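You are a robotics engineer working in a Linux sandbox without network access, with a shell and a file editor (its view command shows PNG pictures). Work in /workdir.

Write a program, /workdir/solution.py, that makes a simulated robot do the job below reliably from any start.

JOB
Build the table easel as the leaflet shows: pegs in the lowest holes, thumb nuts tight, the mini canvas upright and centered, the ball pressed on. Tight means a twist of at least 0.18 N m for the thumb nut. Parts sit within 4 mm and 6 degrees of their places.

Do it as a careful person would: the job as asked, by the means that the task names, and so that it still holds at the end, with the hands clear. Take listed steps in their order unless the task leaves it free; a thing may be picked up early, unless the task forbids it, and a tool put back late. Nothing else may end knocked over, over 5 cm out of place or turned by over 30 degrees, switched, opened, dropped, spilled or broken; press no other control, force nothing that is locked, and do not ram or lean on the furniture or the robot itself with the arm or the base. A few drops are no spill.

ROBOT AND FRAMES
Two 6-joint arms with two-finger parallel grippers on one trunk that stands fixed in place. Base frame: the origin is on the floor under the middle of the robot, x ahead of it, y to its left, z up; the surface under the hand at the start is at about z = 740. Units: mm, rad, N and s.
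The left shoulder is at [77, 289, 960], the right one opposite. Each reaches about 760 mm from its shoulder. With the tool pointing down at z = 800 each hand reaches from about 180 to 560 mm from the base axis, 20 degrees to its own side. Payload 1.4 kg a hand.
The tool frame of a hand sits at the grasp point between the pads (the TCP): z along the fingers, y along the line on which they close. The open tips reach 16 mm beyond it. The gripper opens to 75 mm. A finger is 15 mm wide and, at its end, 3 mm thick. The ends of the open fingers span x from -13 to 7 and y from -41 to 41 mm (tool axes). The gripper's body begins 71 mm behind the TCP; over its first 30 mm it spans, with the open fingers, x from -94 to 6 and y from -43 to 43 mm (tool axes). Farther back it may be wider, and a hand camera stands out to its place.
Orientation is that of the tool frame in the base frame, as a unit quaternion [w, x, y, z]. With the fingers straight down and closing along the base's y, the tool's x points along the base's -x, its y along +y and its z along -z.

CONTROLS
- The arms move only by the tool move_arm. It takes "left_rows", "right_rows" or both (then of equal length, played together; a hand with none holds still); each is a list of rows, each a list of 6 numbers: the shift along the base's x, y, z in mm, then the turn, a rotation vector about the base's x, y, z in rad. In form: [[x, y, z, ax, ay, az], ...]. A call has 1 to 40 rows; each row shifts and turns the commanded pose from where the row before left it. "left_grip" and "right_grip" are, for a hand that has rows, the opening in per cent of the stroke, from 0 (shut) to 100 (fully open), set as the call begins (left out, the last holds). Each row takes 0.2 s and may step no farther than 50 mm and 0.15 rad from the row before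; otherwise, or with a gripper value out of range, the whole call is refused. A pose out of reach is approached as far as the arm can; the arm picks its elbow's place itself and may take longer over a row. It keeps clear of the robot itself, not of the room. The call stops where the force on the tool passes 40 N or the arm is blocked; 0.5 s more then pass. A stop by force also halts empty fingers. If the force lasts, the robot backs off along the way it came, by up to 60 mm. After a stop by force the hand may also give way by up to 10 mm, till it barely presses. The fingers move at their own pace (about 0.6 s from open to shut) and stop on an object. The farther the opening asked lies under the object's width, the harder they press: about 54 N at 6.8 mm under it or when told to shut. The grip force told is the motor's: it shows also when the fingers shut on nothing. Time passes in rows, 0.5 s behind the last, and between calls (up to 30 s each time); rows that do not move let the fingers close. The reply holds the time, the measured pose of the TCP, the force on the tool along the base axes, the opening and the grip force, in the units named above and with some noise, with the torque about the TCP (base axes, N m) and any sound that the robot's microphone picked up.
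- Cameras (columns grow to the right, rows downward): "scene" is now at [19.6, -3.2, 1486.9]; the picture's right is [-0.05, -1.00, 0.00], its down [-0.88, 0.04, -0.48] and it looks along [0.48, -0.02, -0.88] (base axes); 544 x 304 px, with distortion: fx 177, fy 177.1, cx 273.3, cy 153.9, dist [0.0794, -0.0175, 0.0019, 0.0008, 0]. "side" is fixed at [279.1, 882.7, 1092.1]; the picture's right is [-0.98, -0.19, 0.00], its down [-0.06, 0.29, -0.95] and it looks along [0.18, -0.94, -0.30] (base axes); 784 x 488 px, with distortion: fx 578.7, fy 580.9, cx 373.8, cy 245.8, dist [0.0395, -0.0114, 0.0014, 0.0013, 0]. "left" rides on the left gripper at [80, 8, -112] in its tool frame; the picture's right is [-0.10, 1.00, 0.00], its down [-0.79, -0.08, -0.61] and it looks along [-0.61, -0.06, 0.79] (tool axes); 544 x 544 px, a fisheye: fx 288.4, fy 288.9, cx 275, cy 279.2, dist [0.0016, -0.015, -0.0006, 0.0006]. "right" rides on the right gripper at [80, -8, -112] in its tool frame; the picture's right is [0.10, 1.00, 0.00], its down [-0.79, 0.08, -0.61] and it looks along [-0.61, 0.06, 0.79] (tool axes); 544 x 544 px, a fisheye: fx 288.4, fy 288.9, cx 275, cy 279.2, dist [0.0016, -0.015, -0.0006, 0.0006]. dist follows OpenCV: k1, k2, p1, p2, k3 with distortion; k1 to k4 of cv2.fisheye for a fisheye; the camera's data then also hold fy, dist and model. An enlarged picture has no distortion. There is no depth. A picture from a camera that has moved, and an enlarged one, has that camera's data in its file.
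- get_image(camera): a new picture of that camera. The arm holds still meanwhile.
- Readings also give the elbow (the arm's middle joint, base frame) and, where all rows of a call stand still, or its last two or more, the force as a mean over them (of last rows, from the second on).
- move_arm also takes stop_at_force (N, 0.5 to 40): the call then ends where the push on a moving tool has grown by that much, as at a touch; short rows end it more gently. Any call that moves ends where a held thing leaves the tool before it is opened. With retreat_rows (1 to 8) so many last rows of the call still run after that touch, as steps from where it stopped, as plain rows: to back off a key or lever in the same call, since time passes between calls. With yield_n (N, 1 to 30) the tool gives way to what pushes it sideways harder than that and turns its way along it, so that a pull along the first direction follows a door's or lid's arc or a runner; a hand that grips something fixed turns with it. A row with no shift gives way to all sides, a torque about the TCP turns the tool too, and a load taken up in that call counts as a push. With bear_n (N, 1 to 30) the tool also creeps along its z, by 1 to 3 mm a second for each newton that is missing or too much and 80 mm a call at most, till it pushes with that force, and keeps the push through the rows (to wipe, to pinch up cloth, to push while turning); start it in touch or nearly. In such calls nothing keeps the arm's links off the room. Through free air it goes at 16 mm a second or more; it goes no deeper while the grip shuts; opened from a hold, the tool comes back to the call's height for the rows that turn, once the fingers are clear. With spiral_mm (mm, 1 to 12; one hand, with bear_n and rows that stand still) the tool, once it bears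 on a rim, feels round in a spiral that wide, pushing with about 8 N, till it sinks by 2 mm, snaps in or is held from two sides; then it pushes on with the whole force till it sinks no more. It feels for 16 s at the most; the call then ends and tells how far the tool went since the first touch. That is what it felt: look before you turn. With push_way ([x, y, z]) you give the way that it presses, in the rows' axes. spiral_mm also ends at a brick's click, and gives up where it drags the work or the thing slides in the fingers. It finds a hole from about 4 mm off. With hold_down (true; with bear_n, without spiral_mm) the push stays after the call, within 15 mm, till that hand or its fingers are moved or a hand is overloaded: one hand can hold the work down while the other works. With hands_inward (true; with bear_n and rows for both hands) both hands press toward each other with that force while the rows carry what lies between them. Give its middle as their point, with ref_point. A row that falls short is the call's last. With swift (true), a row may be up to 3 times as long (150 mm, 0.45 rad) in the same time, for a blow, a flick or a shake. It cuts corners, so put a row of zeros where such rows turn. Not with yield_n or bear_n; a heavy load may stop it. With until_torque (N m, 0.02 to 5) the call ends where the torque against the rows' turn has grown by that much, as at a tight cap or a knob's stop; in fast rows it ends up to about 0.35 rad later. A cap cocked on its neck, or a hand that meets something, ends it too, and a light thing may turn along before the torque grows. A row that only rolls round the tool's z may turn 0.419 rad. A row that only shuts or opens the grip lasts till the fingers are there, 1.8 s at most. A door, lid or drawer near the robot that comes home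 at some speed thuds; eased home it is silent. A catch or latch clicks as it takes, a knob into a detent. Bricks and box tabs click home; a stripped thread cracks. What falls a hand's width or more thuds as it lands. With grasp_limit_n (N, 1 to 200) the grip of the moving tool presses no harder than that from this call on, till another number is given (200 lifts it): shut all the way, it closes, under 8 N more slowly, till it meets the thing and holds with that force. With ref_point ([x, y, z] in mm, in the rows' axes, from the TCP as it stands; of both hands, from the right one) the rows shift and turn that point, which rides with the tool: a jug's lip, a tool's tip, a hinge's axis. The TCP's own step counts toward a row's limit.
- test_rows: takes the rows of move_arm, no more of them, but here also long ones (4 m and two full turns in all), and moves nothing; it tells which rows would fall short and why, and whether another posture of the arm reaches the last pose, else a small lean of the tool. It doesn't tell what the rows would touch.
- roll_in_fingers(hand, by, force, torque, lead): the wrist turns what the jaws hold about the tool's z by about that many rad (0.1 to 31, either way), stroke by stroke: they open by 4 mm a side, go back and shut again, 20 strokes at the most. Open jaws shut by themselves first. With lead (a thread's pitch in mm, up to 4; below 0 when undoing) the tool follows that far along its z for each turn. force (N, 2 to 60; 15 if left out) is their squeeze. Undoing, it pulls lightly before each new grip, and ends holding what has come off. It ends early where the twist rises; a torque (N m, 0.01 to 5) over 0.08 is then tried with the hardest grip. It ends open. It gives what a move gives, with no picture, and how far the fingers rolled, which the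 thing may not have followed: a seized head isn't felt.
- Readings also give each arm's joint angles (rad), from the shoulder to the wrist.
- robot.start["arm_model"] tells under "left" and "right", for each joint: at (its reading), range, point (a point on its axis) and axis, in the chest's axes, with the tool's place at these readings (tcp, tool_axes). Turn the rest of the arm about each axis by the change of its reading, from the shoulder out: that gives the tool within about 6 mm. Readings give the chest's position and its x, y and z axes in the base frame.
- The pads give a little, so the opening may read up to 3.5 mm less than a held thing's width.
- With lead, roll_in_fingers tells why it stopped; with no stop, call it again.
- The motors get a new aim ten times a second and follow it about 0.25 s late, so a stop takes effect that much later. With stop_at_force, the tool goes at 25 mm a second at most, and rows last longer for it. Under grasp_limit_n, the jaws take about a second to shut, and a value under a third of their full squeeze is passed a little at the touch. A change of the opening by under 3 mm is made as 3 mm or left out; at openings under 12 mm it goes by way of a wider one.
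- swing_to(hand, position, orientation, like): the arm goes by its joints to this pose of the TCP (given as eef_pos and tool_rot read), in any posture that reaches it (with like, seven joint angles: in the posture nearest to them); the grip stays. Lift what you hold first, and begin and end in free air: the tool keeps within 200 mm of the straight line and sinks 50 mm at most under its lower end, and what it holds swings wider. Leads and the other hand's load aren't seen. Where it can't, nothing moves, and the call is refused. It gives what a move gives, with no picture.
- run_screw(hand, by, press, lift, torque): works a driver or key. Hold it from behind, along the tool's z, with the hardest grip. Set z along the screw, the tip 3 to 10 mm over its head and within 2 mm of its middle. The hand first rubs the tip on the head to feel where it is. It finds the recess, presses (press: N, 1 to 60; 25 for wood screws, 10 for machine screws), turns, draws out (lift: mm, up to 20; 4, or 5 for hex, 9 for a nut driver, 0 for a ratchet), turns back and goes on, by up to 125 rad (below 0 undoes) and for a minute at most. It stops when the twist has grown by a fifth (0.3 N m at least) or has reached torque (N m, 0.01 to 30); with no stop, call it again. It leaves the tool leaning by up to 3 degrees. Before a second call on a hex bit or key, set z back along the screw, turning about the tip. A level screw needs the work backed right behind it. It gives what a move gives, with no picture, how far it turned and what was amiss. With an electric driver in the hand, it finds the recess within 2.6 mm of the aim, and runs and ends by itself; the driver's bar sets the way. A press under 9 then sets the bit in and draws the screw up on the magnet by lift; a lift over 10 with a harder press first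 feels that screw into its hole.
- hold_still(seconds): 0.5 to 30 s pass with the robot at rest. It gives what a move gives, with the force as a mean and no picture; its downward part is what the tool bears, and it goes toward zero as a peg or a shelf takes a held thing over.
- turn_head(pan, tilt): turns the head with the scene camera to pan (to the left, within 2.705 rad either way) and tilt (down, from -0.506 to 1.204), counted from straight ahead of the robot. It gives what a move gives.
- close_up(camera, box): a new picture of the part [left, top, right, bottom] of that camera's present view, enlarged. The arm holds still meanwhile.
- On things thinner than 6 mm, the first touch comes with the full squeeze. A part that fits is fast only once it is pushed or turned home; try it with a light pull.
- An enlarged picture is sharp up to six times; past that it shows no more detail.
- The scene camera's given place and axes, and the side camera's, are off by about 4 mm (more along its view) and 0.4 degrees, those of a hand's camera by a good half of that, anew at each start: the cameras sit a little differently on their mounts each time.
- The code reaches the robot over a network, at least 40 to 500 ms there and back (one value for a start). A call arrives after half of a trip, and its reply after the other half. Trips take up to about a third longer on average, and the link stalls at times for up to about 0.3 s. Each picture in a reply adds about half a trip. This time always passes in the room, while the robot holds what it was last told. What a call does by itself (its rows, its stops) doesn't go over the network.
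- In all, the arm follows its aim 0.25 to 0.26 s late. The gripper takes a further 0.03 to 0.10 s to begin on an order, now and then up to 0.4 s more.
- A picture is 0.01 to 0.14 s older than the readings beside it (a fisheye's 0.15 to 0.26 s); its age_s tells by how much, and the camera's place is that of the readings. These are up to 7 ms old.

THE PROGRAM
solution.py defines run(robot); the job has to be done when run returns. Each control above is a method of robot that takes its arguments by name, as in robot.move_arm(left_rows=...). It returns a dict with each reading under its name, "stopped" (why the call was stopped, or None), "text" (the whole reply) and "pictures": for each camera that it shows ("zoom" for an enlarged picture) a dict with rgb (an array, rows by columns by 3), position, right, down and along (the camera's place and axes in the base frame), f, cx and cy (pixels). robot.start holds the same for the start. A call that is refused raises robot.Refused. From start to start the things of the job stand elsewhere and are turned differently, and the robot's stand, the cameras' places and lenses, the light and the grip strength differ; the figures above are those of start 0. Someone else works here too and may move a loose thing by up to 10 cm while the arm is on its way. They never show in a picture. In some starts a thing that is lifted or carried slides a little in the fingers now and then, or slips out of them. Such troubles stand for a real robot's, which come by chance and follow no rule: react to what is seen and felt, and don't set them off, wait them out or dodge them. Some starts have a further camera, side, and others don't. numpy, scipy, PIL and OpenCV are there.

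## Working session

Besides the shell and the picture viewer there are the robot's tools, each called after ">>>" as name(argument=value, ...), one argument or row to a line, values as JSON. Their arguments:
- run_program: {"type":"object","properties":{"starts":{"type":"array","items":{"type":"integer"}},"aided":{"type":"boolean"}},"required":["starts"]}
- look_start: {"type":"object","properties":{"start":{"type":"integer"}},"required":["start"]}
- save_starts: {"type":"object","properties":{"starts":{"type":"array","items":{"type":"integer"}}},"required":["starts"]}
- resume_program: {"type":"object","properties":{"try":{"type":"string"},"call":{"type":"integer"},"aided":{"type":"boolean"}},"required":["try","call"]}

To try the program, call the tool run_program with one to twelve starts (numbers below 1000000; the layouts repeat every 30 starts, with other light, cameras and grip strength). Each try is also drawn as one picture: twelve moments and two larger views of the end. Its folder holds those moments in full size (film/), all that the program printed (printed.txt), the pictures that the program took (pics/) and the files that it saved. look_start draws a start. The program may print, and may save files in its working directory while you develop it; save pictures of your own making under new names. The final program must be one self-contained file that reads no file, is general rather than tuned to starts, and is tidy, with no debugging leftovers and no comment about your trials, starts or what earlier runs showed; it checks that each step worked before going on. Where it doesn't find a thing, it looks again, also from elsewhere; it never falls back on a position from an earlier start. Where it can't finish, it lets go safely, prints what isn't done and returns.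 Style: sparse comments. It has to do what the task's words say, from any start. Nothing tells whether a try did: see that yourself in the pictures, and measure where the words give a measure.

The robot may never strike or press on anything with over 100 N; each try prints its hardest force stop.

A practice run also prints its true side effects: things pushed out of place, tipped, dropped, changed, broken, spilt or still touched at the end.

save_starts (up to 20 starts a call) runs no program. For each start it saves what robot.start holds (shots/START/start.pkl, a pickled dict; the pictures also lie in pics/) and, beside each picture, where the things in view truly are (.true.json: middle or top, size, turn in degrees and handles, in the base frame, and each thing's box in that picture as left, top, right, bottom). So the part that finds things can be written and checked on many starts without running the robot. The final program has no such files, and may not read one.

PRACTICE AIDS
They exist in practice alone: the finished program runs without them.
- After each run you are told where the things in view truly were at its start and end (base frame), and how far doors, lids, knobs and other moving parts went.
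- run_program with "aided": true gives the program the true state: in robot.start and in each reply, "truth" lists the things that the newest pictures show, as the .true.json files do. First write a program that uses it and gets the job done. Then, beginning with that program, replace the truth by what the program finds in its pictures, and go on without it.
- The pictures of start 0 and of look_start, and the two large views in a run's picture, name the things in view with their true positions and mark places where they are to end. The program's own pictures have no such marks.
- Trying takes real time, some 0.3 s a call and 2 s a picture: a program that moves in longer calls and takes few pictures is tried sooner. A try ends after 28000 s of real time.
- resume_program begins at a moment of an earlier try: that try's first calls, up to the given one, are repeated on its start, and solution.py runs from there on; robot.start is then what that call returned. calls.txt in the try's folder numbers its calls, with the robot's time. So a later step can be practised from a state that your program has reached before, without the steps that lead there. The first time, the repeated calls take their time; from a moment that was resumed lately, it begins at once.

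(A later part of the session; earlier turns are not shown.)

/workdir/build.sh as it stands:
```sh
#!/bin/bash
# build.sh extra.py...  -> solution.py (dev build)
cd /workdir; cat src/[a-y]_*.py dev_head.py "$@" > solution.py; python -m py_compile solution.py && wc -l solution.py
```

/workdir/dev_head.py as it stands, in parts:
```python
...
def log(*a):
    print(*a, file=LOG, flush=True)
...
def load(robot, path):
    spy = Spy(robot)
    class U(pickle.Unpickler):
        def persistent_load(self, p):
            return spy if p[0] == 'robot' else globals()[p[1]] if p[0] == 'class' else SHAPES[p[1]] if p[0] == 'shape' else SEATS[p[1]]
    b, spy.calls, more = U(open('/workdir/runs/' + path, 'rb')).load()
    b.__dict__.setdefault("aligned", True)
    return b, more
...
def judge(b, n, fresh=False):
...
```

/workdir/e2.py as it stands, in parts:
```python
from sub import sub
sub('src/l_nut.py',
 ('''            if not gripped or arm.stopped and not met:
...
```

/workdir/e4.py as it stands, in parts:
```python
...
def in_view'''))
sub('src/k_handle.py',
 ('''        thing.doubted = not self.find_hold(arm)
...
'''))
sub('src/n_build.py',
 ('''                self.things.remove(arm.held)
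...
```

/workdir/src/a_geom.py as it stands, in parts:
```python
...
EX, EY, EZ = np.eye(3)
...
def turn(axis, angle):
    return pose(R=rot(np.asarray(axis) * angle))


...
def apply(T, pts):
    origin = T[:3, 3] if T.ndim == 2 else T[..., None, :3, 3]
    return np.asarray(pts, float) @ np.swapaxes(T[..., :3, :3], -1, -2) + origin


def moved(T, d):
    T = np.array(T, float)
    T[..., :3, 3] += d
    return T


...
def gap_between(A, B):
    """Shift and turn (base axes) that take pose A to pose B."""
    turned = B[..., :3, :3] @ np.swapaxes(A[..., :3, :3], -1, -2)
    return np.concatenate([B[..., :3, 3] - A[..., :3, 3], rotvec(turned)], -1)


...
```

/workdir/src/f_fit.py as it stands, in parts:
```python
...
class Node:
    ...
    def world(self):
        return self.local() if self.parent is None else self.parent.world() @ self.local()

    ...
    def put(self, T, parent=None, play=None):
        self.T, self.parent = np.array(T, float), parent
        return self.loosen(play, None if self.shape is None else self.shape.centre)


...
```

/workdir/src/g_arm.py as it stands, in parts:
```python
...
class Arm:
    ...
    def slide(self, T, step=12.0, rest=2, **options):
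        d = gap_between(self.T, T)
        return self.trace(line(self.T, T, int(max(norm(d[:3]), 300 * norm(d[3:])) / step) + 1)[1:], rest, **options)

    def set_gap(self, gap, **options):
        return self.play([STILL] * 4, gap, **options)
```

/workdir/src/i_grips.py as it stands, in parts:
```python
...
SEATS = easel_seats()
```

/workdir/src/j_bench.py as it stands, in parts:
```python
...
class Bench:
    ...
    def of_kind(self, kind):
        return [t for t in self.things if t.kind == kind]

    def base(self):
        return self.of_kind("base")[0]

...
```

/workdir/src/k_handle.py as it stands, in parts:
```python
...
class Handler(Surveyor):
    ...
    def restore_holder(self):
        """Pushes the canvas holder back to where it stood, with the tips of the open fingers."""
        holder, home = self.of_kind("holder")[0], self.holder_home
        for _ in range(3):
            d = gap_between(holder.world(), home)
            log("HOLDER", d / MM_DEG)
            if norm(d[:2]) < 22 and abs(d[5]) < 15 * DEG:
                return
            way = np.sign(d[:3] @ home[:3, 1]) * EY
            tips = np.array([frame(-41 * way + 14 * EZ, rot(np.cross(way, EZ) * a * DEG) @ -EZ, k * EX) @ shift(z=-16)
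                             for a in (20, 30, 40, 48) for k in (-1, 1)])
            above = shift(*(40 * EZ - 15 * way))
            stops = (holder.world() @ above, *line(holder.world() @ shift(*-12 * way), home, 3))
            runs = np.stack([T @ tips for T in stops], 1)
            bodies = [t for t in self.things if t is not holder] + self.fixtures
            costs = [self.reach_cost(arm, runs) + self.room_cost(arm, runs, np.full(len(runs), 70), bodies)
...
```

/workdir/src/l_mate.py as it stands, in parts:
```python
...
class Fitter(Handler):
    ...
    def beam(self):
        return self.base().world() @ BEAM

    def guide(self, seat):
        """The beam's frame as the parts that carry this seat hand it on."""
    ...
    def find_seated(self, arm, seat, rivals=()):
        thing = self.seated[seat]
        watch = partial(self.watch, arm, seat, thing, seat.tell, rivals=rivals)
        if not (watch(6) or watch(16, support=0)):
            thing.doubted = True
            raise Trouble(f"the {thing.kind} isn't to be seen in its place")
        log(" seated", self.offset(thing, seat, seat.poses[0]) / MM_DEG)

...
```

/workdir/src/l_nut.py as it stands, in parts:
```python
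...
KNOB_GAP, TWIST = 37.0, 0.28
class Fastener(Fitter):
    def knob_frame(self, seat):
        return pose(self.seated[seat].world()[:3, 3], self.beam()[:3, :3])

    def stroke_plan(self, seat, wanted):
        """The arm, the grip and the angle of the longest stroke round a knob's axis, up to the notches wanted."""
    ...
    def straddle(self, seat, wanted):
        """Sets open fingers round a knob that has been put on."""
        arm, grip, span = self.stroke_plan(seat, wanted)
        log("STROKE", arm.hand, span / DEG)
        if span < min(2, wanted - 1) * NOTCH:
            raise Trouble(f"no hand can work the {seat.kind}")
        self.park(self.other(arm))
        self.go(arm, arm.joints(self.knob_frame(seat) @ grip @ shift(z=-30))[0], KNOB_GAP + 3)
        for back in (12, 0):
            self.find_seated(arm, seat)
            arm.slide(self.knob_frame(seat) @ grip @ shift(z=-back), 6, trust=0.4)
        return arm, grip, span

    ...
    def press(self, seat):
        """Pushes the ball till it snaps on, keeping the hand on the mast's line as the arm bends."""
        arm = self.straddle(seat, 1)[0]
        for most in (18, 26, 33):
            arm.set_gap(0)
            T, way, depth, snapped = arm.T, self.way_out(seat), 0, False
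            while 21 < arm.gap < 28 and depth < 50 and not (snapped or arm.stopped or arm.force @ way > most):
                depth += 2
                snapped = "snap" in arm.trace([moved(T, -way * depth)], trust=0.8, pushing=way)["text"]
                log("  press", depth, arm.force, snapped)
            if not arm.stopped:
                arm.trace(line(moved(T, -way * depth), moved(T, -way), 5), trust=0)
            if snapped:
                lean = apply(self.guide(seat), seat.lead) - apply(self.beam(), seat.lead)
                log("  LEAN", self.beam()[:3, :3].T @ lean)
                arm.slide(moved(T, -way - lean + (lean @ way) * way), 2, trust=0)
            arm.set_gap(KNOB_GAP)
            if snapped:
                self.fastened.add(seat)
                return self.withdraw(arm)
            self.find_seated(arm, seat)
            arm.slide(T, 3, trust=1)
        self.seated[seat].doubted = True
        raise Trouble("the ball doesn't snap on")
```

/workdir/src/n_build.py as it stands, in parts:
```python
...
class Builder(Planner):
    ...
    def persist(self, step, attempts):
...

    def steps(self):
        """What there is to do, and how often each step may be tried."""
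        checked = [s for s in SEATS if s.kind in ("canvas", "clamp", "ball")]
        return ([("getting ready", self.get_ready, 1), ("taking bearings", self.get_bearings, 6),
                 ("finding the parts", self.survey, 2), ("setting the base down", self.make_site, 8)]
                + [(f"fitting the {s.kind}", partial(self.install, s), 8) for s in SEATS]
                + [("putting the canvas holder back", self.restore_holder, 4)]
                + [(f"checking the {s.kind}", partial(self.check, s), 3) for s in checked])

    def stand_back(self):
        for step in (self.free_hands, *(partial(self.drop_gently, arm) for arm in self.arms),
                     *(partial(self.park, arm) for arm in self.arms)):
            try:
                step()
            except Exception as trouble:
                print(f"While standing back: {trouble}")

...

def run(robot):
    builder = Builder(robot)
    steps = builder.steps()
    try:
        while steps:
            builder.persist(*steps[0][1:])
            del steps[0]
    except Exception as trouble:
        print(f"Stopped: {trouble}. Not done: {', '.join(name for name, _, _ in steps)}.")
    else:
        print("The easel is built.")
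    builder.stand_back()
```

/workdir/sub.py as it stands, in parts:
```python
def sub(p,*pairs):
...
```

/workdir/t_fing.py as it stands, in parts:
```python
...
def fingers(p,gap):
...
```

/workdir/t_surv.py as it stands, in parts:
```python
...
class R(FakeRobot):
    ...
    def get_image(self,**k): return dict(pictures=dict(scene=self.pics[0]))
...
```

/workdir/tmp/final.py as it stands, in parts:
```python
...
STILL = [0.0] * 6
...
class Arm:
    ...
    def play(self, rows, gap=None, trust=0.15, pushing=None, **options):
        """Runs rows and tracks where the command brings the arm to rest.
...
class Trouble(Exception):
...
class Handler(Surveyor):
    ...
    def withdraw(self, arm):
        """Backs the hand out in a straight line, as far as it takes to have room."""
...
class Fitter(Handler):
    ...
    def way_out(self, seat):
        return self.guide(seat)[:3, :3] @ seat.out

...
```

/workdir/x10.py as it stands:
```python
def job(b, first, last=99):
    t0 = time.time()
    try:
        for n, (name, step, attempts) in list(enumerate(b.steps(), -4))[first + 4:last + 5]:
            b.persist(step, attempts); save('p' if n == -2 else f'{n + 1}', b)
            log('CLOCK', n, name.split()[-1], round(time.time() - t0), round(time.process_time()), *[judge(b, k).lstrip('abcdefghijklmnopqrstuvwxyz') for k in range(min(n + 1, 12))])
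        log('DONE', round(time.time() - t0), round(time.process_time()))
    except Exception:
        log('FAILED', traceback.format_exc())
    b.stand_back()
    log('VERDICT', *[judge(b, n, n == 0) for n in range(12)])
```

View /workdir/runs/052_start78/film.png

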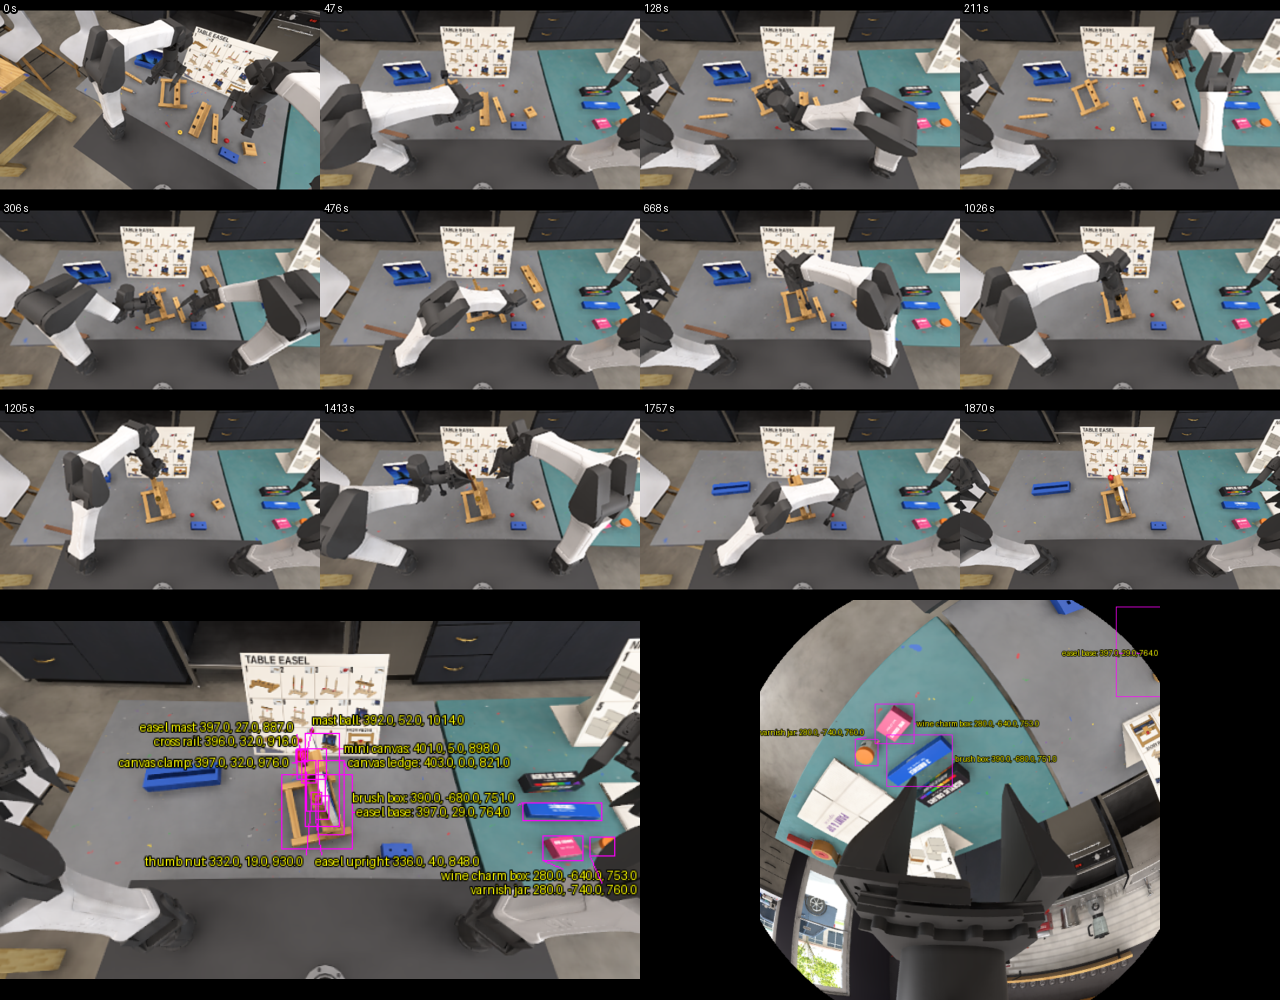

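```bash
cd /workdir && grep -E "RES|  out|  back" runs/054_start78/log.txt runs/053_start78/log.txt | cut -c1-300; grep -E "LEAN" runs/052_*/log.txt | cut -c1-200; cat sub.py; cat final.py; cat head.txt
```

```text
runs/054_start78/log.txt:RES start [-0.19  3.26  0.01] [400.07  21.1 ] rail[0,3,1] mast[0,3,0] canvas[-2,4,-1] clamp[1,5,-1] ball[0,6,-1] [[397.0, 29.0, 764.0], [392.0, 52.0, 1014.0]] [0, 11, 11]
runs/054_start78/log.txt:  out 6 [-0.2  -3.51  1.19] [-2.83  2.6  -2.65] 25.0 rail[-1,1,1] mast[0,0,2] ball[1,0,0] [397.0, 29.0, 764.0] 0 [394.0, 47.0, 1016.0]
runs/054_start78/log.txt:  back [-0.24  1.19  0.65] [ 3.48 -2.76  1.71]
runs/054_start78/log.txt:RES 6 [0.12 2.34 0.08] [400.36  21.53] rail[0,3,1] mast[0,3,0] canvas[-2,4,-1] clamp[0,4,-1] ball[0,5,-2] [[397.0, 29.0, 764.0], [392.0, 51.0, 1014.0]] [0, 10, 11]
runs/054_start78/log.txt:  out 10 [ 0.09 -6.12  0.2 ] [-3.56  3.71 -2.35] 25.0 rail[0,0,1] mast[0,-1,0] ball[2,-2,-1] [397.0, 29.0, 764.0] 0 [395.0, 45.0, 1016.0]
runs/054_start78/log.txt:  back [-0.12  0.42  0.05] [ 1.59 -2.15  0.91]
runs/054_start78/log.txt:RES 10 [0.29 1.52 0.13] [400.25  21.48] rail[-1,2,1] mast[0,2,0] canvas[-2,4,-1] clamp[0,4,-1] ball[0,4,-2] [[397.0, 29.0, 764.0], [392.0, 50.0, 1014.0]] [0, 10, 11]
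runs/054_start78/log.txt:  out -9 [0.54 6.97 0.26] [ 2.95 -2.46  2.56] 25.0 rail[-1,5,0] mast[0,5,0] ball[0,10,-2] [397.0, 29.0, 764.0] 0 [391.0, 56.0, 1013.0]
runs/054_start78/log.txt:RES -9 [0.11 2.85 0.03] [400.04  23.47] rail[0,4,0] mast[0,4,0] canvas[-1,5,-1] clamp[0,6,-1] ball[1,8,-1] [[397.0, 29.0, 764.0], [392.0, 54.0, 1014.0]] [0, 11, 12]
runs/054_start78/log.txt:  out 14 [ -0.51 -10.33   0.41] [-2.43  2.72 -2.71] 25.0 rail[0,-1,0] mast[0,-2,0] ball[1,-4,-1] [397.0, 29.0, 764.0] 0 [395.0, 43.0, 1016.0]
runs/054_start78/log.txt:  back [-0.7  -0.42  0.38] [ 2.91 -2.37  2.71]
runs/054_start78/log.txt:RES 14 [-0.36  2.17  0.04] [399.89  22.14] rail[0,3,1] mast[0,3,0] canvas[-2,4,-1] clamp[0,4,-1] ball[0,5,-2] [[397.0, 29.0, 764.0], [392.0, 51.0, 1014.0]] [0, 10, 11]
runs/054_start78/log.txt:  out 14 [-0.67 -9.11 -0.24] [-2.95  2.82 -2.05] 25.0 rail[0,-1,0] mast[1,-2,0] ball[1,-5,-1] [397.0, 29.0, 764.0] 0 [395.0, 42.0, 1016.0]
runs/054_start78/log.txt:  back [-1.22 -0.48  0.  ] [ 2.39 -2.17  2.96]
runs/054_start78/log.txt:RES 14 [-0.58  1.22  0.04] [400.09  21.89] rail[-1,2,1] mast[-1,2,0] canvas[-2,4,-1] clamp[0,3,-1] ball[0,4,-2] [[397.0, 29.0, 764.0], [392.0, 50.0, 1014.0]] [0, 10, 11]
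runs/053_start78/log.txt:RES start [-0.15  3.21 -0.02] [400.28  21.52] upright[0,1,0] upright[-1,1,0] rail[0,3,1] mast[0,3,0] canvas[-2,4,-1] clamp[1,5,-1] ball[0,6,-1]
runs/053_start78/log.txt:  out 3 [-0.88  0.11  0.77] [-3.03  2.76  0.16]
runs/053_start78/log.txt:  back [-0.37  1.69  0.76] [-1.77  0.6   0.42]
runs/053_start78/log.txt:RES 3 [0.38 2.67 0.11] [400.24  21.76] upright[0,1,0] upright[-1,1,0] rail[0,3,1] mast[0,3,0] canvas[-2,4,-1] clamp[1,5,-1] ball[0,6,-1]
runs/053_start78/log.txt:  out -9 [0.08 6.43 0.13] [ 2.7  -2.66  1.85]
runs/053_start78/log.txt:RES -9 [-0.1   3.42 -0.04] [400.32  23.12] upright[0,2,0] upright[-1,2,0] rail[0,4,0] mast[0,4,0] canvas[-1,5,-1] clamp[0,6,-1] ball[1,8,-1]
runs/053_start78/log.txt:  out 6 [-0.43 -2.39 -0.01] [-3.59  2.89 -3.09]
runs/053_start78/log.txt:  back [-0.19  1.18  0.23] [ 2.72 -2.66  2.11]
runs/053_start78/log.txt:RES 6 [0.61 2.77 0.1 ] [399.98  22.13] upright[0,2,0] upright[-1,1,0] rail[0,3,0] mast[0,4,0] canvas[-2,4,-1] clamp[1,6,-1] ball[2,6,-1]
runs/053_start78/log.txt:  out -9 [1.   6.06 0.37] [ 3.12 -3.3   0.93]
runs/053_start78/log.txt:RES -9 [-0.09  3.45 -0.08] [400.06  23.37] upright[0,2,0] upright[-1,2,0] rail[0,4,0] mast[0,4,0] canvas[-1,5,-1] clamp[0,7,-1] ball[1,8,-1]
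runs/053_start78/log.txt:  out 10 [-0.77 -5.02 -0.3 ] [-2.47  2.45  0.1 ]
runs/053_start78/log.txt:  back [ 0.14  1.08 -0.11] [ 0.97 -0.87  2.76]
runs/053_start78/log.txt:RES 10 [0.25 2.67 0.02] [400.19  22.79] upright[0,2,0] upright[-1,1,0] rail[0,3,0] mast[0,4,0] canvas[-2,4,-1] clamp[1,6,-1] ball[2,6,-1]
runs/053_start78/log.txt:  out 10 [-0.62 -5.55 -0.26] [-3.44  3.71  0.18]
runs/053_start78/log.txt:  back [-0.03  0.07 -0.37] [ 2.82 -1.86  4.04]
runs/053_start78/log.txt:RES 10 [0.19 2.12 0.12] [399.48  22.87] upright[0,2,0] upright[-1,1,0] rail[0,4,0] mast[0,4,0] canvas[-2,4,-1] clamp[1,6,-1] ball[1,7,-1]
runs/052_start43/log.txt:  LEAN [-1.07  2.09 -0.06]
runs/052_start61/log.txt:  LEAN [0.86 2.52 0.14]
runs/052_start62/log.txt:  LEAN [ 0.58  2.   -0.1 ]
runs/052_start64/log.txt:  LEAN [-0.25  2.08 -0.06]
runs/052_start66/log.txt:  LEAN [0.29 3.67 0.1 ]
runs/052_start67/log.txt:  LEAN [-0.23  1.82  0.17]
runs/052_start69/log.txt:  LEAN [ 1.41  2.45 -0.31]
runs/052_start71/log.txt:  LEAN [-0.14  2.44  0.01]
runs/052_start73/log.txt:  LEAN [-0.02  2.23 -0.01]
runs/052_start74/log.txt:  LEAN [-0.89  2.53  0.11]
runs/052_start76/log.txt:  LEAN [0.36 2.11 0.01]
runs/052_start78/log.txt:  LEAN [-0.59  4.26 -0.03]
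def sub(p,*pairs):
    s=open(p).read()
    for a,b in pairs:
        if isinstance(a,tuple):
            assert s.count(a[0])==1,(p,a[0],s.count(a[0]))
            i=s.index(a[0]); j=s.index(a[1],i+1) if a[1] else len(s)
            s=s[:i]+b+s[j:]
        else:
            assert s.count(a)==1,(p,a,s.count(a))
            s=s.replace(a,b)
    open(p,'w').write(s)
"""final.py [out] : builds the tidy program from src and lints it."""
import ast, glob, re, sys, collections, py_compile
out = sys.argv[1] if len(sys.argv) > 1 else 'tmp/final.py'
s = open('head.txt').read() + ''.join(open(f).read() for f in sorted(glob.glob('src/[a-y]_*.py')))
def dev(n): return isinstance(n, ast.Expr) and isinstance(n.value, ast.Call) and getattr(n.value.func, 'id', '') in ('log', 'show', 'save')
lines, drop = s.split('\n'), set()
for n in ast.walk(ast.parse(s)):
    for field in ('body', 'orelse', 'finalbody'):
        b = getattr(n, field, None)
        if isinstance(b, list) and b:
            assert not all(map(dev, b)), ('empty block', b[0].lineno, lines[b[0].lineno - 1])
            for x in filter(dev, b): drop |= set(range(x.lineno - 1, x.end_lineno))
s = '\n'.join(l for i, l in enumerate(lines) if i not in drop).replace('self.robot.Refused) as trouble:\n                if attempt ==', 'self.robot.Refused):\n                if attempt ==')
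open(out, 'w').write(s); py_compile.compile(out, doraise=True)
tree = ast.parse(s)
for i, l in enumerate(s.split('\n'), 1):
    if len(l) > 120: print('long', i, len(l), l.strip()[:70])
words = collections.Counter(re.findall(r'\w+', s))
for n in ast.walk(tree):
    if isinstance(n, (ast.FunctionDef, ast.ClassDef)) and words[n.name] < 2 and n.name != 'run': print('unused def', n.name)
    if isinstance(n, ast.FunctionDef):
        names = [x for x in ast.walk(n) if isinstance(x, ast.Name)]
        for v in ({x.id for x in names if isinstance(x.ctx, ast.Store)} | {a.arg for a in n.args.args}) - {x.id for x in names if isinstance(x.ctx, ast.Load)} - {'_', 'self'}: print('unused var', n.name, v)
    if isinstance(n, ast.ExceptHandler) and n.name and not any(isinstance(x, ast.Name) and x.id == n.name for x in ast.walk(n)): print('unused exc', n.lineno)
loaded = {x.id for x in ast.walk(tree) if isinstance(x, ast.Name) and isinstance(x.ctx, ast.Load)}
stored = {x.id for x in ast.walk(tree) if isinstance(x, ast.Name) and isinstance(x.ctx, ast.Store)} | {x.name for x in ast.walk(tree) if isinstance(x, (ast.FunctionDef, ast.ClassDef, ast.ExceptHandler))} | {x.arg for x in ast.walk(tree) if isinstance(x, ast.arg)} | {(x.asname or x.name) for x in ast.walk(tree) if isinstance(x, ast.alias)}
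import builtins
print('undefined', loaded - stored - set(dir(builtins)))
print('unused globals', [t.id for n in tree.body if isinstance(n, ast.Assign) for t in ast.walk(n) if isinstance(t, ast.Name) and isinstance(t.ctx, ast.Store) and t.id not in loaded], [a.name for a in ast.walk(tree) if isinstance(a, ast.alias) and a.name not in loaded])
attrs = [x for x in ast.walk(tree) if isinstance(x, ast.Attribute)]
print('unused attrs', {x.attr for x in attrs if isinstance(x.ctx, ast.Store)} - {x.attr for x in attrs if isinstance(x.ctx, ast.Load)})
print(len(s.split('\n')), 'lines')
"""Builds the table easel from its kit.

The parts are found by fitting their shapes to the edges in the pictures. Each arm learns the errors of its readings
from its own camera, and every joint is made under the eyes of both hand cameras and checked before the next.
"""
```

```bash
cd /workdir && sed -n 1,150p src/j_survey.py; grep -n "HOLDER\|TROUBLE\|FAILED" runs/052_start78/log.txt | tail -20
```

```text
# ---------------------------------------------------------------- keeping track of where things are

CUBE = np.array([(x, y, z) for x in (-1, 1) for y in (-1, 1) for z in (-1, 1)], float)
STAND = SHAPES["holder"].hulls + [hull + (0, 0, 6) for hull in SHAPES["canvas"].hulls]


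class Surveyor(Bench):
    def aim_head(self, pan):
        self.robot.turn_head(pan=pan, tilt=1.07)
        whole = View(self.robot.get_image(camera="scene")["pictures"]["scene"])
        uv = whole.project([(x, y, TABLE) for x in (170, 900) for y in (-560, 740)])
        low, high = np.maximum(uv.min(0), 4), np.minimum(uv.max(0), (whole.w - 5, whole.h - 5))
        half = (high - low) / 2
        self.tiles = [[int(v) for v in np.r_[low + half * k - 4, low + half * k + half + 4]]
                      for k in ((0, 0), (0, 1), (1, 0), (1, 1))]
        self.head = Node(whole.T)

    def overview(self):
        for arm in self.arms:
            self.park(arm)
        self.overview_views = [View(self.robot.close_up(camera="scene", box=box)["pictures"]["zoom"])
                               for box in self.tiles]
        for view in self.overview_views:
            view.node = self.head
        return Plot(self.overview_views)

    def mask_room(self, plot, beyond=0):
        plot.unknown |= ((GROUND[..., 0] < self.edge - beyond) | (GROUND[..., 1] < self.ends[0])
                         | (GROUND[..., 1] > self.ends[1]))
        for body in self.fixtures + self.hands():
            plot.cover(body, 0)
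        plot.unknown |= plot.outline(PLATFORM.shape.hulls[:1], np.eye(4))
        for arm in self.arms:
            balls = limb_balls(arm, *arm.links(arm.q[None])[:2])[0]
            cubes = [c + 0.7 * r * CUBE for c, r in zip(balls, LIMB_RADII) if c[2] + r < plot.eye[2]]
            plot.unknown |= plot.outline(cubes, np.eye(4))

    def first_survey(self):
        for pan in (0, 0.2, -0.2):
            self.things, self.fixtures = [], []
            self.aim_head(pan)
            plot = self.overview()
            self.edge, *self.ends = plot.table_limits()
            self.mask_room(plot)
            self.find_stand(plot)
            self.fixtures = [body for body in [plot.leaflet()] if body]
            self.mask_room(plot)
            self.find_missing(plot)
            if self.of_kind("base") and self.of_kind("holder"):
                return
        raise Trouble("the base or the canvas holder can't be found")

    def find_stand(self, plot):
        """Finds the canvas standing in its holder."""
        found = plot.matches(STAND, shift(z=TABLE), plot.tinted[BLUE] | plot.tinted[BLACK] | plot.tinted[WHITE])
        log("stand", found and found[0][0])
        if not found or found[0][0] < 0.5:
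            return False
        T = found[0][1]
        facing = np.sign((plot.eye - T[:3, 3]) @ T[:3, 1])
        face = plot.outline([np.array([(x, 9 * facing, z) for x in (-80, 80) for z in (45, 140)])], T)
        painted = (plot.tinted[BLUE] | plot.tinted[BLACK])[face].mean() > 0.4
        T = T @ turn(EZ, math.pi * (painted == (facing > 0)))
        stand = [new_thing("holder", T, 5, 2), new_thing("canvas", T @ shift(z=6), 5, 2)]
        fit = Fit(plot.views, stand, [], 10)
        if self.things and fit.quality(stand[1]) < 0.6:
            return False
        self.things = [t for t in self.things if t.kind not in ("holder", "canvas")] + stand
        for thing in stand:
            thing.put(thing.local(), play=lying_play(T, 4, 1.5))
            plot.cover(thing, 4)
        return True

    def missing(self):
        return [kind for kind, n in KIT.items() for _ in range(n - len(self.of_kind(kind)))]

    def find_missing(self, plot):
        """The plain finds go first, so that a part isn't taken for another that is out of sight."""
        for least in (1.45, 0):
            for kind in self.missing():
                thing = plot.find(kind, self.things + self.hands(), least)
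                log("found", kind, thing and middle(thing))
                if thing:
                    thing.fallen = kind in self.dropped
                    self.things.append(thing)
                    plot.cover(thing)

    def align_head(self):
        """Brings the head into line with what the hands have seen, provided that the base has stayed put."""
        base, T, plot = self.base(), self.base().world(), self.overview()
        self.mask_room(plot)
        there, d = self.confirm(plot, [base]), gap_between(T, base.world())
        log("base stayed", there, d / MM_DEG)
        if not there or norm(d[:2]) + 100 * abs(d[5]) > 4:
            raise Trouble("the base has been moved")
        base.put(T)
        self.head.loosen([5, 5, 6, 0.6, 0.6, 0.6])
        for reach in (16, 5):
            fit = Fit(self.overview_views, self.things, [], reach, 2)
        log("head", self.head.play @ self.head.x / MM_DEG, [round(fit.quality(t), 2) for t in self.things])
        for node in fit.nodes:
            fit.keep(node)
        self.head.loosen()
        self.aligned = True

    def confirm(self, plot, group):
        """Checks that a thing, with what hangs on it, is where it was thought to be or hidden from view."""
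        thing = group[0]
        if np.mean([plot.share(t, plot.unknown) for t in group]) > 0.6:
            return not thing.doubted
        for t in group[1:]:
            t.loosen()
        thing.put(thing.local(), play=lying_play(thing.local(), 4, 400 / thing.shape.radius))
        for reach in (10, 4):
            fit = Fit(plot.views, group, self.things + self.hands(), reach, 2)
        tinted = plot.share(thing, plot.tinted[thing.shape.tint] | plot.tinted[BLACK] | plot.unknown)
        log("confirm", thing.kind, round(fit.quality(thing), 2), round(tinted, 2))
        mottled = len(group) > 1 or thing.kind == "canvas"
        good = fit.quality(thing) > (0.8 if thing.doubted else 0.62) and (tinted > 0.6 or mottled)
        thing.put(thing.local() if good else thing.T, play=lying_play(thing.T, 3, 1))
        return good

    def survey(self):
        """Looks over the table again and finds what has moved."""
        plot = self.overview()
        self.mask_room(plot)
        lying = [t for t in self.things if t.parent is None]
        if all(t in lying for t in self.of_kind("canvas")) and self.find_stand(plot):
            lying = [t for t in lying if t in self.things]
        for thing in sorted(lying, key=lambda t: -t.shape.radius):
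            group = [thing] + [t for t in self.things if t.parent is thing]
            if not self.confirm(plot, group):
                if len(group) > 1 or thing.kind == "holder":
                    self.relocate(plot, group)
                else:
                    self.things.remove(thing)
                    continue
            thing.doubted = False
            for t in group:
                plot.cover(t)
        self.find_missing(plot)
        self.search()

    def relocate(self, plot, group):
        hulls = [apply(inv(group[0].world()) @ t.world(), hull) for t in group for hull in t.shape.hulls]
        patch = np.any([plot.tinted[t.shape.tint] for t in group], 0) | plot.tinted[BLUE] * (len(group) > 10)
        found = plot.matches(hulls, shift(z=TABLE), patch)
        if found and found[0][0] > 0.5:
667:TROUBLE the clamp isn't in the fingers as it should be 
756:HOLDER [  77.16   11.28    0.     -0.     -0.   -179.05]
757:TROUBLE the canvas holder isn't back in its place 
762:HOLDER [  77.16   11.25    0.     -0.     -0.   -179.04]
763:TROUBLE the canvas holder isn't back in its place 
768:HOLDER [  77.16   11.25    0.     -0.     -0.   -179.04]
769:TROUBLE the canvas holder isn't back in its place 
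774:HOLDER [  77.16   11.26    0.     -0.     -0.   -179.04]
775:TROUBLE the canvas holder isn't back in its place 
777:FAILED Traceback (most recent call last):
```

```bash
cd /workdir && cat > /tmp/e.py <<'EOF'
from sub import sub
sub('src/k_handle.py',
 ('''        holder, home = self.of_kind("holder")[0], self.holder_home
        for _ in range(3):
            d = gap_between(holder.world(), home)
''','''        holder, home = self.of_kind("holder")[0], self.holder_home
        for _ in range(3):
            if holder.world()[:3, 0] @ home[:3, 0] < 0:
                holder.put(holder.world() @ turn(EZ, math.pi))
            d = gap_between(holder.world(), home)
'''),
 ('''        """Pushes the canvas holder back to where it stood, with the tips of the open fingers."""
''','''        """Pushes the canvas holder back to where it stood, with the tips of the open fingers."""
        if self.holder_home is None:
            return
'''))
sub('src/n_build.py',
 (('    def steps(self):','    def stand_back'),'''    def work(self, steps):
        """Takes the steps in turn, each with its number of attempts, and returns the names of those left undone."""
        for i, (name, step, attempts) in enumerate(steps):
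            try:
                self.persist(step, attempts)
            except Exception as trouble:
                print(f"Stopped while {name}: {trouble}.")
                self.stand_back()
                return [name for name, _, _ in steps[i:]]
        return []

    def building(self):
        return ([("getting ready", self.get_ready, 1), ("taking bearings", self.get_bearings, 6),
                 ("finding the parts", self.survey, 2), ("setting the base down", self.make_site, 8)]
                + [(f"fitting the {s.kind}", partial(self.install, s), 8) for s in SEATS])

    def tidying(self):
        return [("putting the canvas holder back", self.restore_holder, 4)]

    def checking(self):
        return [(f"checking the {s.kind}", partial(self.check, s), 3) for s in SEATS[-3:]]

'''),
 (('def run(robot):',None),'''def run(robot):
    builder = Builder(robot)
    unbuilt = builder.work(builder.building())
    untidy = builder.work(builder.tidying())
    undone = (unbuilt or builder.work(builder.checking())) + untidy
    builder.stand_back()
    print(f"Not done: {', '.join(undone)}." if undone else "The easel is built.")
'''))
sub('x10.py',('list(enumerate(b.steps(), -4))','list(enumerate(b.building() + b.tidying() + b.checking(), -4))'))
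EOF
PYTHONPATH=. python /tmp/e.py
cat > x17.py <<'EOF'
def run(robot):
    b, more = load(robot, '052_start78/state_12.pkl')
    seat = SEATS[11]
    def report(tag, arm):
        b.find_seated(arm, seat)
        lean = b.beam()[:3, :3].T @ (apply(b.guide(seat), seat.lead) - apply(b.beam(), seat.lead))
        b.robot.get_image(camera='scene')
        T = b.robot.known
        log('RES', tag, lean, b.base().world()[:2, 3], *[judge(b, k) for k in (0, 1, 5, 8, 9, 10, 11)], [T[n][0]['centre'] for n in ('easel base', 'mast ball')], [T[n][0]['tilt'] for n in ('easel base', 'easel upright', 'easel mast')])
        return lean
    arm = b.straddle(seat, 1)[0]
    lean = report('start', arm)
    for F, G in ((5, 5), (9, 9), (14, 14), (-9, -9), (14, 5), (14, 8), (18, 6)):
        arm.slide(b.knob_frame(seat) @ b.stroke_plan(seat, 1)[1], 6, trust=0.4)
        arm.set_gap(0, grasp_limit_n=6); arm.set_gap(0)
        T, R = arm.T, b.beam()[:3, :3]
        home = moved(T, -R @ (lean * (1, 1, 0)))
        for f in dict.fromkeys((F, G)):
            arm.slide(moved(home, -f * R[:, 1]), 2, trust=0)
            b.robot.get_image(camera='scene'); K = b.robot.known
            log('  out', f, R.T @ (arm.T[:3, 3] - home[:3, 3]), arm.force, arm.gap, *[judge(b, k) for k in (5, 8, 11)], K['easel base'][0]['centre'], K['easel base'][0]['tilt'], K['mast ball'][0]['centre'])
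        arm.set_gap(KNOB_GAP)
        lean = report((F, G), arm)
        b.robot.hold_still(seconds=20)
        lean = report('later', arm)
EOF
./build.sh x10.py x17.py; grep SAVED runs/052_start78/log.txt | tail -8
```

```text
2943 solution.py
SAVED 10h726 call 726
SAVED 11 call 752
SAVED 11h767 call 767
SAVED 12 call 799
SAVED t799 call 799
SAVED t807 call 807
SAVED t815 call 815
SAVED t822 call 822
```

>>> resume_program(
  try="052_start78",
  call=799,
  aided=true,
)

```text
start 78: the program ran to its end; ended at 2081 s after 90 calls; force stops 0; side effects: none; picture: runs/055_start78/film.png
truly, at the start (base frame, mm): easel base middle [452.0, 204.0, 764.0], turned 26.0 degrees; easel upright middle [323.0, 496.0, 748.0], turned 6.0 degrees; ledge peg middle [537.0, -128.0, 747.0], turned 5.0 degrees; easel upright middle [427.0, 488.0, 748.0], turned -6.0 degrees; ledge peg middle [247.0, 133.0, 747.0], turned 156.0 degrees; canvas ledge middle [372.0, -12.0, 750.0], turned 1.0 degrees; cross rail middle [363.0, -102.0, 748.0], turned 16.0 degrees; easel mast middle [233.0, 516.0, 746.0], turned -14.0 degrees; mini canvas middle [586.0, 461.0, 821.0], turned -82.0 degrees; canvas clamp middle [340.0, -278.0, 753.0], turned -67.0 degrees; thumb nut middle [243.0, 53.0, 747.0], turned -99.0 degrees; thumb nut middle [490.0, -217.0, 747.0], turned -91.0 degrees; mast ball middle [326.0, -175.0, 751.0], turned 82.0 degrees; peg holder middle [260.0, -200.0, 755.0], turned -90.0 degrees; canvas holder middle [587.0, 461.0, 755.0], turned -82.0 degrees; leaflet middle [701.0, 29.0, 873.0], turned -91.0 degrees
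truly, at the end (base frame, mm): easel base middle [397.0, 29.0, 764.0], turned 13.0 degrees; easel upright middle [336.0, 4.0, 848.0], turned 12.0 degrees; ledge peg middle [465.0, 22.0, 803.0], turned 18.0 degrees; easel upright middle [462.0, 33.0, 848.0], turned 12.0 degrees; ledge peg middle [339.0, -8.0, 803.0], turned 17.0 degrees; canvas ledge middle [403.0, 0.0, 821.0], turned 13.0 degrees; cross rail middle [396.0, 31.0, 916.0], turned -167.0 degrees; easel mast middle [397.0, 26.0, 887.0], turned 13.0 degrees; mini canvas middle [401.0, 4.0, 898.0], turned 13.0 degrees; canvas clamp middle [396.0, 31.0, 976.0], turned 13.0 degrees; thumb nut middle [332.0, 18.0, 931.0], turned -10.0 degrees; thumb nut middle [459.0, 47.0, 931.0], turned -86.0 degrees; mast ball middle [392.0, 50.0, 1014.0], turned 125.0 degrees; wine charm box middle [280.0, -640.0, 753.0], turned -82.0 degrees; leaflet middle [701.0, 29.0, 873.0], turned -91.0 degrees; brush box middle [390.0, -680.0, 751.0], turned -92.0 degrees
```

```bash
cd /workdir && grep -E "RES|  out" runs/055_start78/log.txt | cut -c1-260; cat src/e_parts.py | sed -n 1,79p
```

```text
RES start [-0.12  3.26 -0.02] [400.04  21.2 ] upright[0,1,0] upright[-1,1,0] rail[0,3,1] mast[0,3,0] canvas[-2,4,-1] clamp[1,5,-1] ball[0,6,-1] [[397.0, 29.0, 764.0], [392.0, 52.0, 1014.0]] [0, 11, 11]
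  out 5 [-0.07 -2.72  1.24] [-3.27  2.82 -3.08] 25.0 rail[-1,1,1] mast[0,0,2] ball[1,0,1] [397.0, 29.0, 764.0] 0 [394.0, 47.0, 1017.0]
RES (5, 5) [-0.31  3.22  0.06] [399.41  21.7 ] upright[0,2,0] upright[-1,2,0] rail[0,4,0] mast[0,4,0] canvas[-2,4,-1] clamp[0,6,-1] ball[0,7,-1] [[397.0, 29.0, 764.0], [391.0, 53.0, 1014.0]] [0, 11, 11]
RES later [-0.55  3.28 -0.1 ] [399.12  22.43] upright[0,2,0] upright[-1,2,0] rail[0,4,0] mast[0,4,0] canvas[-2,4,-1] clamp[0,6,-1] ball[0,7,-1] [[397.0, 29.0, 764.0], [391.0, 53.0, 1014.0]] [0, 11, 11]
  out 9 [-0.72 -5.97  0.79] [-2.75  2.95 -1.58] 25.0 rail[-1,1,1] mast[0,-1,0] ball[1,-1,-1] [397.0, 29.0, 764.0] 0 [394.0, 46.0, 1016.0]
RES (9, 9) [-0.26  2.85  0.04] [399.12  21.92] upright[0,2,0] upright[-1,2,0] rail[0,4,0] mast[0,4,0] canvas[-2,4,-1] clamp[0,6,-1] ball[0,7,-1] [[397.0, 29.0, 764.0], [391.0, 53.0, 1014.0]] [0, 11, 11]
RES later [-0.68  2.2   0.05] [398.85  23.75] upright[0,2,0] upright[-1,1,0] rail[0,3,0] mast[0,3,0] canvas[-2,4,-1] clamp[0,6,-1] ball[-1,6,-1] [[397.0, 29.0, 764.0], [391.0, 52.0, 1014.0]] [0, 11, 11]
  out 14 [ -0.08 -10.21   0.19] [-1.78  2.51 -0.82] 25.0 rail[0,-1,0] mast[1,-2,0] ball[1,-5,-1] [397.0, 29.0, 764.0] 0 [395.0, 42.0, 1016.0]
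RES (14, 14) [-0.56  1.   -0.03] [398.95  21.84] upright[0,1,0] upright[-1,1,0] rail[-1,2,1] mast[-1,2,0] canvas[-2,4,-1] clamp[-1,4,-1] ball[-1,4,-2] [[397.0, 29.0, 764.0], [391.0, 50.0, 1014.0]] [0, 10, 11]
RES later [-0.7   0.74 -0.1 ] [399.03  22.14] upright[0,1,0] upright[-1,1,0] rail[-1,2,1] mast[-1,2,0] canvas[-2,4,-1] clamp[-1,4,-1] ball[-1,4,-2] [[397.0, 29.0, 764.0], [391.0, 50.0, 1014.0]] [0, 10, 11]
  out -9 [0.08 6.4  0.19] [ 2.69 -2.95  2.69] 25.0 rail[-1,5,0] mast[0,5,0] ball[0,10,-2] [397.0, 29.0, 764.0] 0 [391.0, 56.0, 1013.0]
RES (-9, -9) [ 0.2   2.18 -0.08] [399.15  23.79] upright[-1,2,0] upright[-1,2,0] rail[0,4,0] mast[0,4,0] canvas[-1,5,-1] clamp[-1,6,-1] ball[0,8,-1] [[397.0, 29.0, 764.0], [391.0, 54.0, 1014.0]] [0, 11, 12]
RES later [ 0.44  2.28 -0.13] [398.57  23.01] upright[-1,2,0] upright[-1,2,0] rail[0,4,0] mast[0,4,0] canvas[-1,5,-1] clamp[-1,6,-1] ball[0,8,-1] [[397.0, 29.0, 764.0], [391.0, 54.0, 1014.0]] [0, 11, 12]
  out 14 [  0.35 -10.75  -0.2 ] [-0.21  1.17  0.64] 25.0 rail[0,-2,0] mast[-1,-2,0] ball[0,-6,-1] [397.0, 29.0, 764.0] 0 [394.0, 41.0, 1016.0]
  out 5 [ 0.53 -4.77 -0.01] [ 2.72 -2.14  3.17] 25.0 rail[-1,1,1] mast[0,1,0] ball[0,1,-1] [397.0, 29.0, 764.0] 0 [393.0, 47.0, 1015.0]
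RES (14, 5) [-0.09  0.73  0.11] [398.87  21.74] upright[0,1,0] upright[-1,1,0] rail[-1,2,1] mast[-1,2,0] canvas[-2,4,-1] clamp[-1,4,-1] ball[-1,4,-2] [[397.0, 29.0, 764.0], [391.0, 50.0, 1014.0]] [0, 10, 11]
RES later [-0.27  0.55  0.06] [398.66  22.02] upright[0,1,0] upright[-1,1,0] rail[-1,2,1] mast[-1,2,0] canvas[-2,4,-1] clamp[-1,4,-1] ball[-1,4,-2] [[397.0, 29.0, 764.0], [391.0, 50.0, 1014.0]] [0, 10, 11]
  out 14 [  0.27 -10.19  -0.31] [-3.05  3.59  0.03] 25.0 rail[0,-2,0] mast[-1,-2,0] ball[1,-6,-1] [397.0, 29.0, 764.0] 0 [395.0, 41.0, 1016.0]
  out 8 [ 0.03 -6.41 -0.05] [ 3.41 -2.33  3.04] 25.0 rail[0,0,1] mast[0,-1,0] ball[0,-3,-1] [397.0, 29.0, 764.0] 0 [394.0, 44.0, 1016.0]
RES (14, 8) [-0.5   1.64 -0.06] [398.89  22.91] upright[0,1,0] upright[-1,1,0] rail[0,3,0] mast[0,3,0] canvas[-2,4,-1] clamp[0,5,-1] ball[-1,6,-1] [[397.0, 29.0, 764.0], [391.0, 52.0, 1014.0]] [0, 11, 11]
RES later [-0.16  1.09  0.05] [398.79  23.21] upright[0,1,0] upright[-1,1,0] rail[0,3,0] mast[0,3,0] canvas[-2,4,-1] clamp[0,5,-1] ball[-1,6,-1] [[397.0, 29.0, 764.0], [391.0, 52.0, 1014.0]] [0, 11, 11]
  out 18 [ -0.12 -12.51   0.1 ] [-3.46  3.85 -3.39] 25.0 rail[-1,-3,1] mast[-1,-2,0] ball[0,-7,-2] [397.0, 29.0, 764.0] 0 [394.0, 40.0, 1016.0]
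  out 6 [-0.52 -5.03  0.24] [ 1.53 -1.19  1.21] 25.0 rail[-1,1,1] mast[-1,0,0] ball[-1,0,-1] [397.0, 29.0, 764.0] 0 [392.0, 46.0, 1015.0]
RES (18, 6) [-0.19  0.36  0.09] [398.92  22.59] upright[0,1,0] upright[-1,1,0] rail[-1,2,1] mast[-1,2,0] canvas[-2,4,-1] clamp[-1,4,-1] ball[0,4,-2] [[397.0, 29.0, 764.0], [392.0, 50.0, 1014.0]] [0, 10, 11]
RES later [-0.21  0.21  0.06] [398.7   22.52] upright[0,1,0] upright[-1,1,0] rail[-1,2,1] mast[-1,2,0] canvas[-2,4,-1] clamp[-1,4,-1] ball[0,4,-2] [[397.0, 29.0, 764.0], [392.0, 50.0, 1014.0]] [0, 10, 11]


# ---------------------------------------------------------------- the kit and the gripper

TABLE = 740.0
BEAM = shift(0, -22.67, 45) @ turn(EX, -10 * DEG)
SOCKET_X, SOCKET_DEPTH = 65.0, 24.0
LEDGE_HOLES, CLAMP_HOLE = 13.7, 13.0
BALL_RINGS = (-50.3, -25, 0, 30, 60, 88)


def eased_box(xs, ys, zs, c=0.8):
    corners = np.array([(x, y, z) for x in xs for y in ys for z in zs], float)
    return [p - np.sign(p - corners.mean(0)) * c * (1 - e) for p in corners for e in np.eye(3)]


def kit_shapes():
    base = Shape(WOOD).box((-105, 105), (-17, 17), (-30, 0), T=BEAM).slot(11.25, 6.25, BEAM)
    base.solid(eased_box((-83.3, 83.3), (57.7, 79.4), (5.5, 18.5)), smooth=0.5)
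    ledge = Shape(WOOD).box((-110, 110), (-0.8, 28), (0, 20)).box((-110, 110), (-28, -0.8), (0, 12))
    ledge.box((-110, 110), (-28, -22), (12, 19.6)).slot(11.9, 6.85, shift(0, LEDGE_HOLES, 20))
    rail = Shape(WOOD).box((-85, 85), (-14.5, 14.5), (0, 16)).slot(11.85, 6.7, shift(0, 0, 16))
    clamp = Shape(WOOD).box((-25, 25), (-29, 29), (7, 27)).slot(11.7, 6.6, shift(0, CLAMP_HOLE, 27))
    clamp.slot(11.7, 6.6, shift(0, CLAMP_HOLE, 7) @ turn(EX, math.pi))
    upright = Shape(WOOD).bar([(6.5, 6.5, 0), (8, 8, 3.1), (8, 8, 145), (6.8, 6.8, 148.4)], smooth=0.8)
    upright.lathe([(2.8, 148.4), (2.8, 176)], n=12, tint=STEEL)
    holder = Shape(BLUE).box((-110, 110), (-10, 10), (0, 6), seen=False)
    for k in (-1, 1):
        base.solid(eased_box((k * 83.3, k * 105), (-87.4, 87.4), (3.8, 20.6)), smooth=0.5)
        base.slot(8.25, 8.25, BEAM @ shift(k * SOCKET_X))
        ledge.slot(8.8, 8.8, shift(k * SOCKET_X, LEDGE_HOLES, 20))
        rail.slot(3.7, 3.7, shift(k * SOCKET_X, 0, 16))
        clamp.box((-25, 25), (k * 23.2, k * 29), (0, 7))
        holder.box((-110, 110), (k * 10, k * 35), (0, 30))
        for z in (42, 62, 82):
            upright.bore(3, shift(0, k * 8, z) @ turn(EX, -k * math.pi / 2))
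    mast = Shape(BROWN).bar([(8.1, 3.5, 0), (11, 6, 7), (11, 6, 245.8), (9.4, 4.4, 247.5)], smooth=0.8)
    mast.lathe([(3.9, 247.5), (3.9, 256)], n=16)
    peg = Shape(RED).lathe([(7, 0), (7, 13.2)]).lathe([(2.75, 13.2), (2.75, 35), (1.7, 38)], n=16)
    nut = Shape(BRASS).lathe([(12.7, 4.2), (12.7, 13.3), (12, 14)], n=24, smooth=0.8)
    nut.lathe([(7.7, 0), (7.7, 4.2)]).bore(3.2, shift(0, 0, 14))
    ball = Shape(RED).lathe([(13 * math.cos(a), 10 + 13 * math.sin(a)) for a in np.radians(BALL_RINGS)], n=24)
    ball.bore(4, turn(EX, math.pi))
    canvas = Shape(WHITE).box((-100, 100), (-8.9, 8.9), (0, 150)).box((-68.5, 68.5), (9, 9.05), (31.5, 118.5))
    for k, tint in ((-1, BLUE), (1, WOOD)):
        canvas.box((-100, 100), (k * 8.9, k * 9), (0, 150), tint=tint, seen=False)
    block = Shape(BLUE).box((-40, 40), (-20, 20), (0, 30))
    shapes = dict(base=base, upright=upright, peg=peg, ledge=ledge, rail=rail, nut=nut, mast=mast, canvas=canvas,
                  clamp=clamp, ball=ball, holder=holder, block=block)
    return {name: s.done() for name, s in shapes.items()}


def finger_shape(gap, sides=(-1, 1), end=3):
    sections = [(15.95, -6, 0.3, 3.3), (-8.9, -25.4, 0.4, 7.55), (-41.5, -57.6, 3.4, 21.3), (-57, -98, 3.4, 24)]
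    s = Shape(BLACK)
    for k in sides:
        for i in range(end):
            s.solid([(x, k * (gap / 2 + y), z) for z, rear, inner, outer in sections[i:i + 2]
                     for x in (rear, 5.7) for y in (inner, outer)], smooth=-1, seen=i < 2)
    return s.done()


def hand_cloud():
    """Balls that cover the gripper: centres, their shift per mm of opening, and radii."""
    body = Shape(BLACK).box((-90, 2), (-40, 40), (-83, -62)).box((-87, -77), (-7, 7), (-105, -83))
    body.lathe([(25, -185), (25, -83)], T=shift(-44)).box((-20, 80), (-5, 5), (-123, -121))
    body.box((79, 95), (-14, 14), (-126, -108))
    pieces = [(body.done().cloud(14), 0, 7)]
    for k in (-1, 1):
        whole = finger_shape(0, [k]).cloud(12)
        pieces += [(finger_shape(0, [k], 1).cloud(6), k, 0), (whole[whole[:, 2] < -12], k, 1.5)]
    return (np.vstack([p for p, _, _ in pieces]), np.concatenate([np.full(len(p), k / 2) for p, k, _ in pieces]),
            np.concatenate([np.full(len(p), float(r)) for p, _, r in pieces]))


SHAPES = kit_shapes()
CLOUDS = {name: s.cloud(max(7.0, s.radius / 9)) for name, s in SHAPES.items()}
HAND_BODY = Shape(BLACK).box((-98, 7), (-45, 45), (-90, -57)).lathe([(31, -230), (31, -90)], n=8, T=shift(-44)).done()
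HAND_POINTS, HAND_SLIDE, HAND_RADII = hand_cloud()
```

```bash
cd /workdir && cat > /tmp/e.py <<'EOF'
from sub import sub
sub('src/l_nut.py',
 ('''        arm = self.straddle(seat, 1)[0]
        for most''','''        arm, grip, _ = self.straddle(seat, 1)
        for most'''),
 (('''            if snapped:
                lean =''','''            self.find_seated(arm, seat)
            arm.slide(T, 3, trust=1)'''),'''            arm.set_gap(KNOB_GAP)
            if snapped:
                self.fastened.add(seat)
                self.straighten(arm, seat, grip)
                return self.withdraw(arm)
'''),
 ('''        raise Trouble("the ball doesn't snap on")
''','''        raise Trouble("the ball doesn't snap on")

    def straighten(self, arm, seat, grip):
        """Draws the frame forward by the ball, held lightly, and eases it back, so that it sags less in its sockets."""
        self.find_seated(arm, seat)
        arm.slide(self.knob_frame(seat) @ grip, 6, trust=0.4)
        way, back = self.way_out(seat), self.beam()[:3, 1]
        lean = apply(self.guide(seat), seat.lead) - apply(self.beam(), seat.lead)
        upright = moved(arm.T, (lean @ way) * way - lean)
        log("  LEAN", self.beam()[:3, :3].T @ lean)
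        try:
            arm.play([STILL] * 8, 0, grasp_limit_n=6)
            for forward in (15, 1):
                arm.slide(moved(upright, -forward * back), 2, trust=0)
                log("  drawn", self.beam()[:3, :3].T @ (arm.T - upright)[:3, 3], arm.gap, arm.force)
        finally:
            arm.set_gap(KNOB_GAP, grasp_limit_n=200)
'''))
EOF
PYTHONPATH=. python /tmp/e.py
cat > x17.py <<'EOF'
def run(robot):
    b, more = load(robot, '052_start78/state_12.pkl')
    seat = SEATS[11]
    arm, grip, _ = b.straddle(seat, 1)
    b.straighten(arm, seat, grip); b.withdraw(arm)
    job(b, 12)
EOF
./build.sh x10.py x17.py; python final.py
```

```text
2937 solution.py
undefined set()
unused globals [] ['numpy']
unused attrs set()
2800 lines
```

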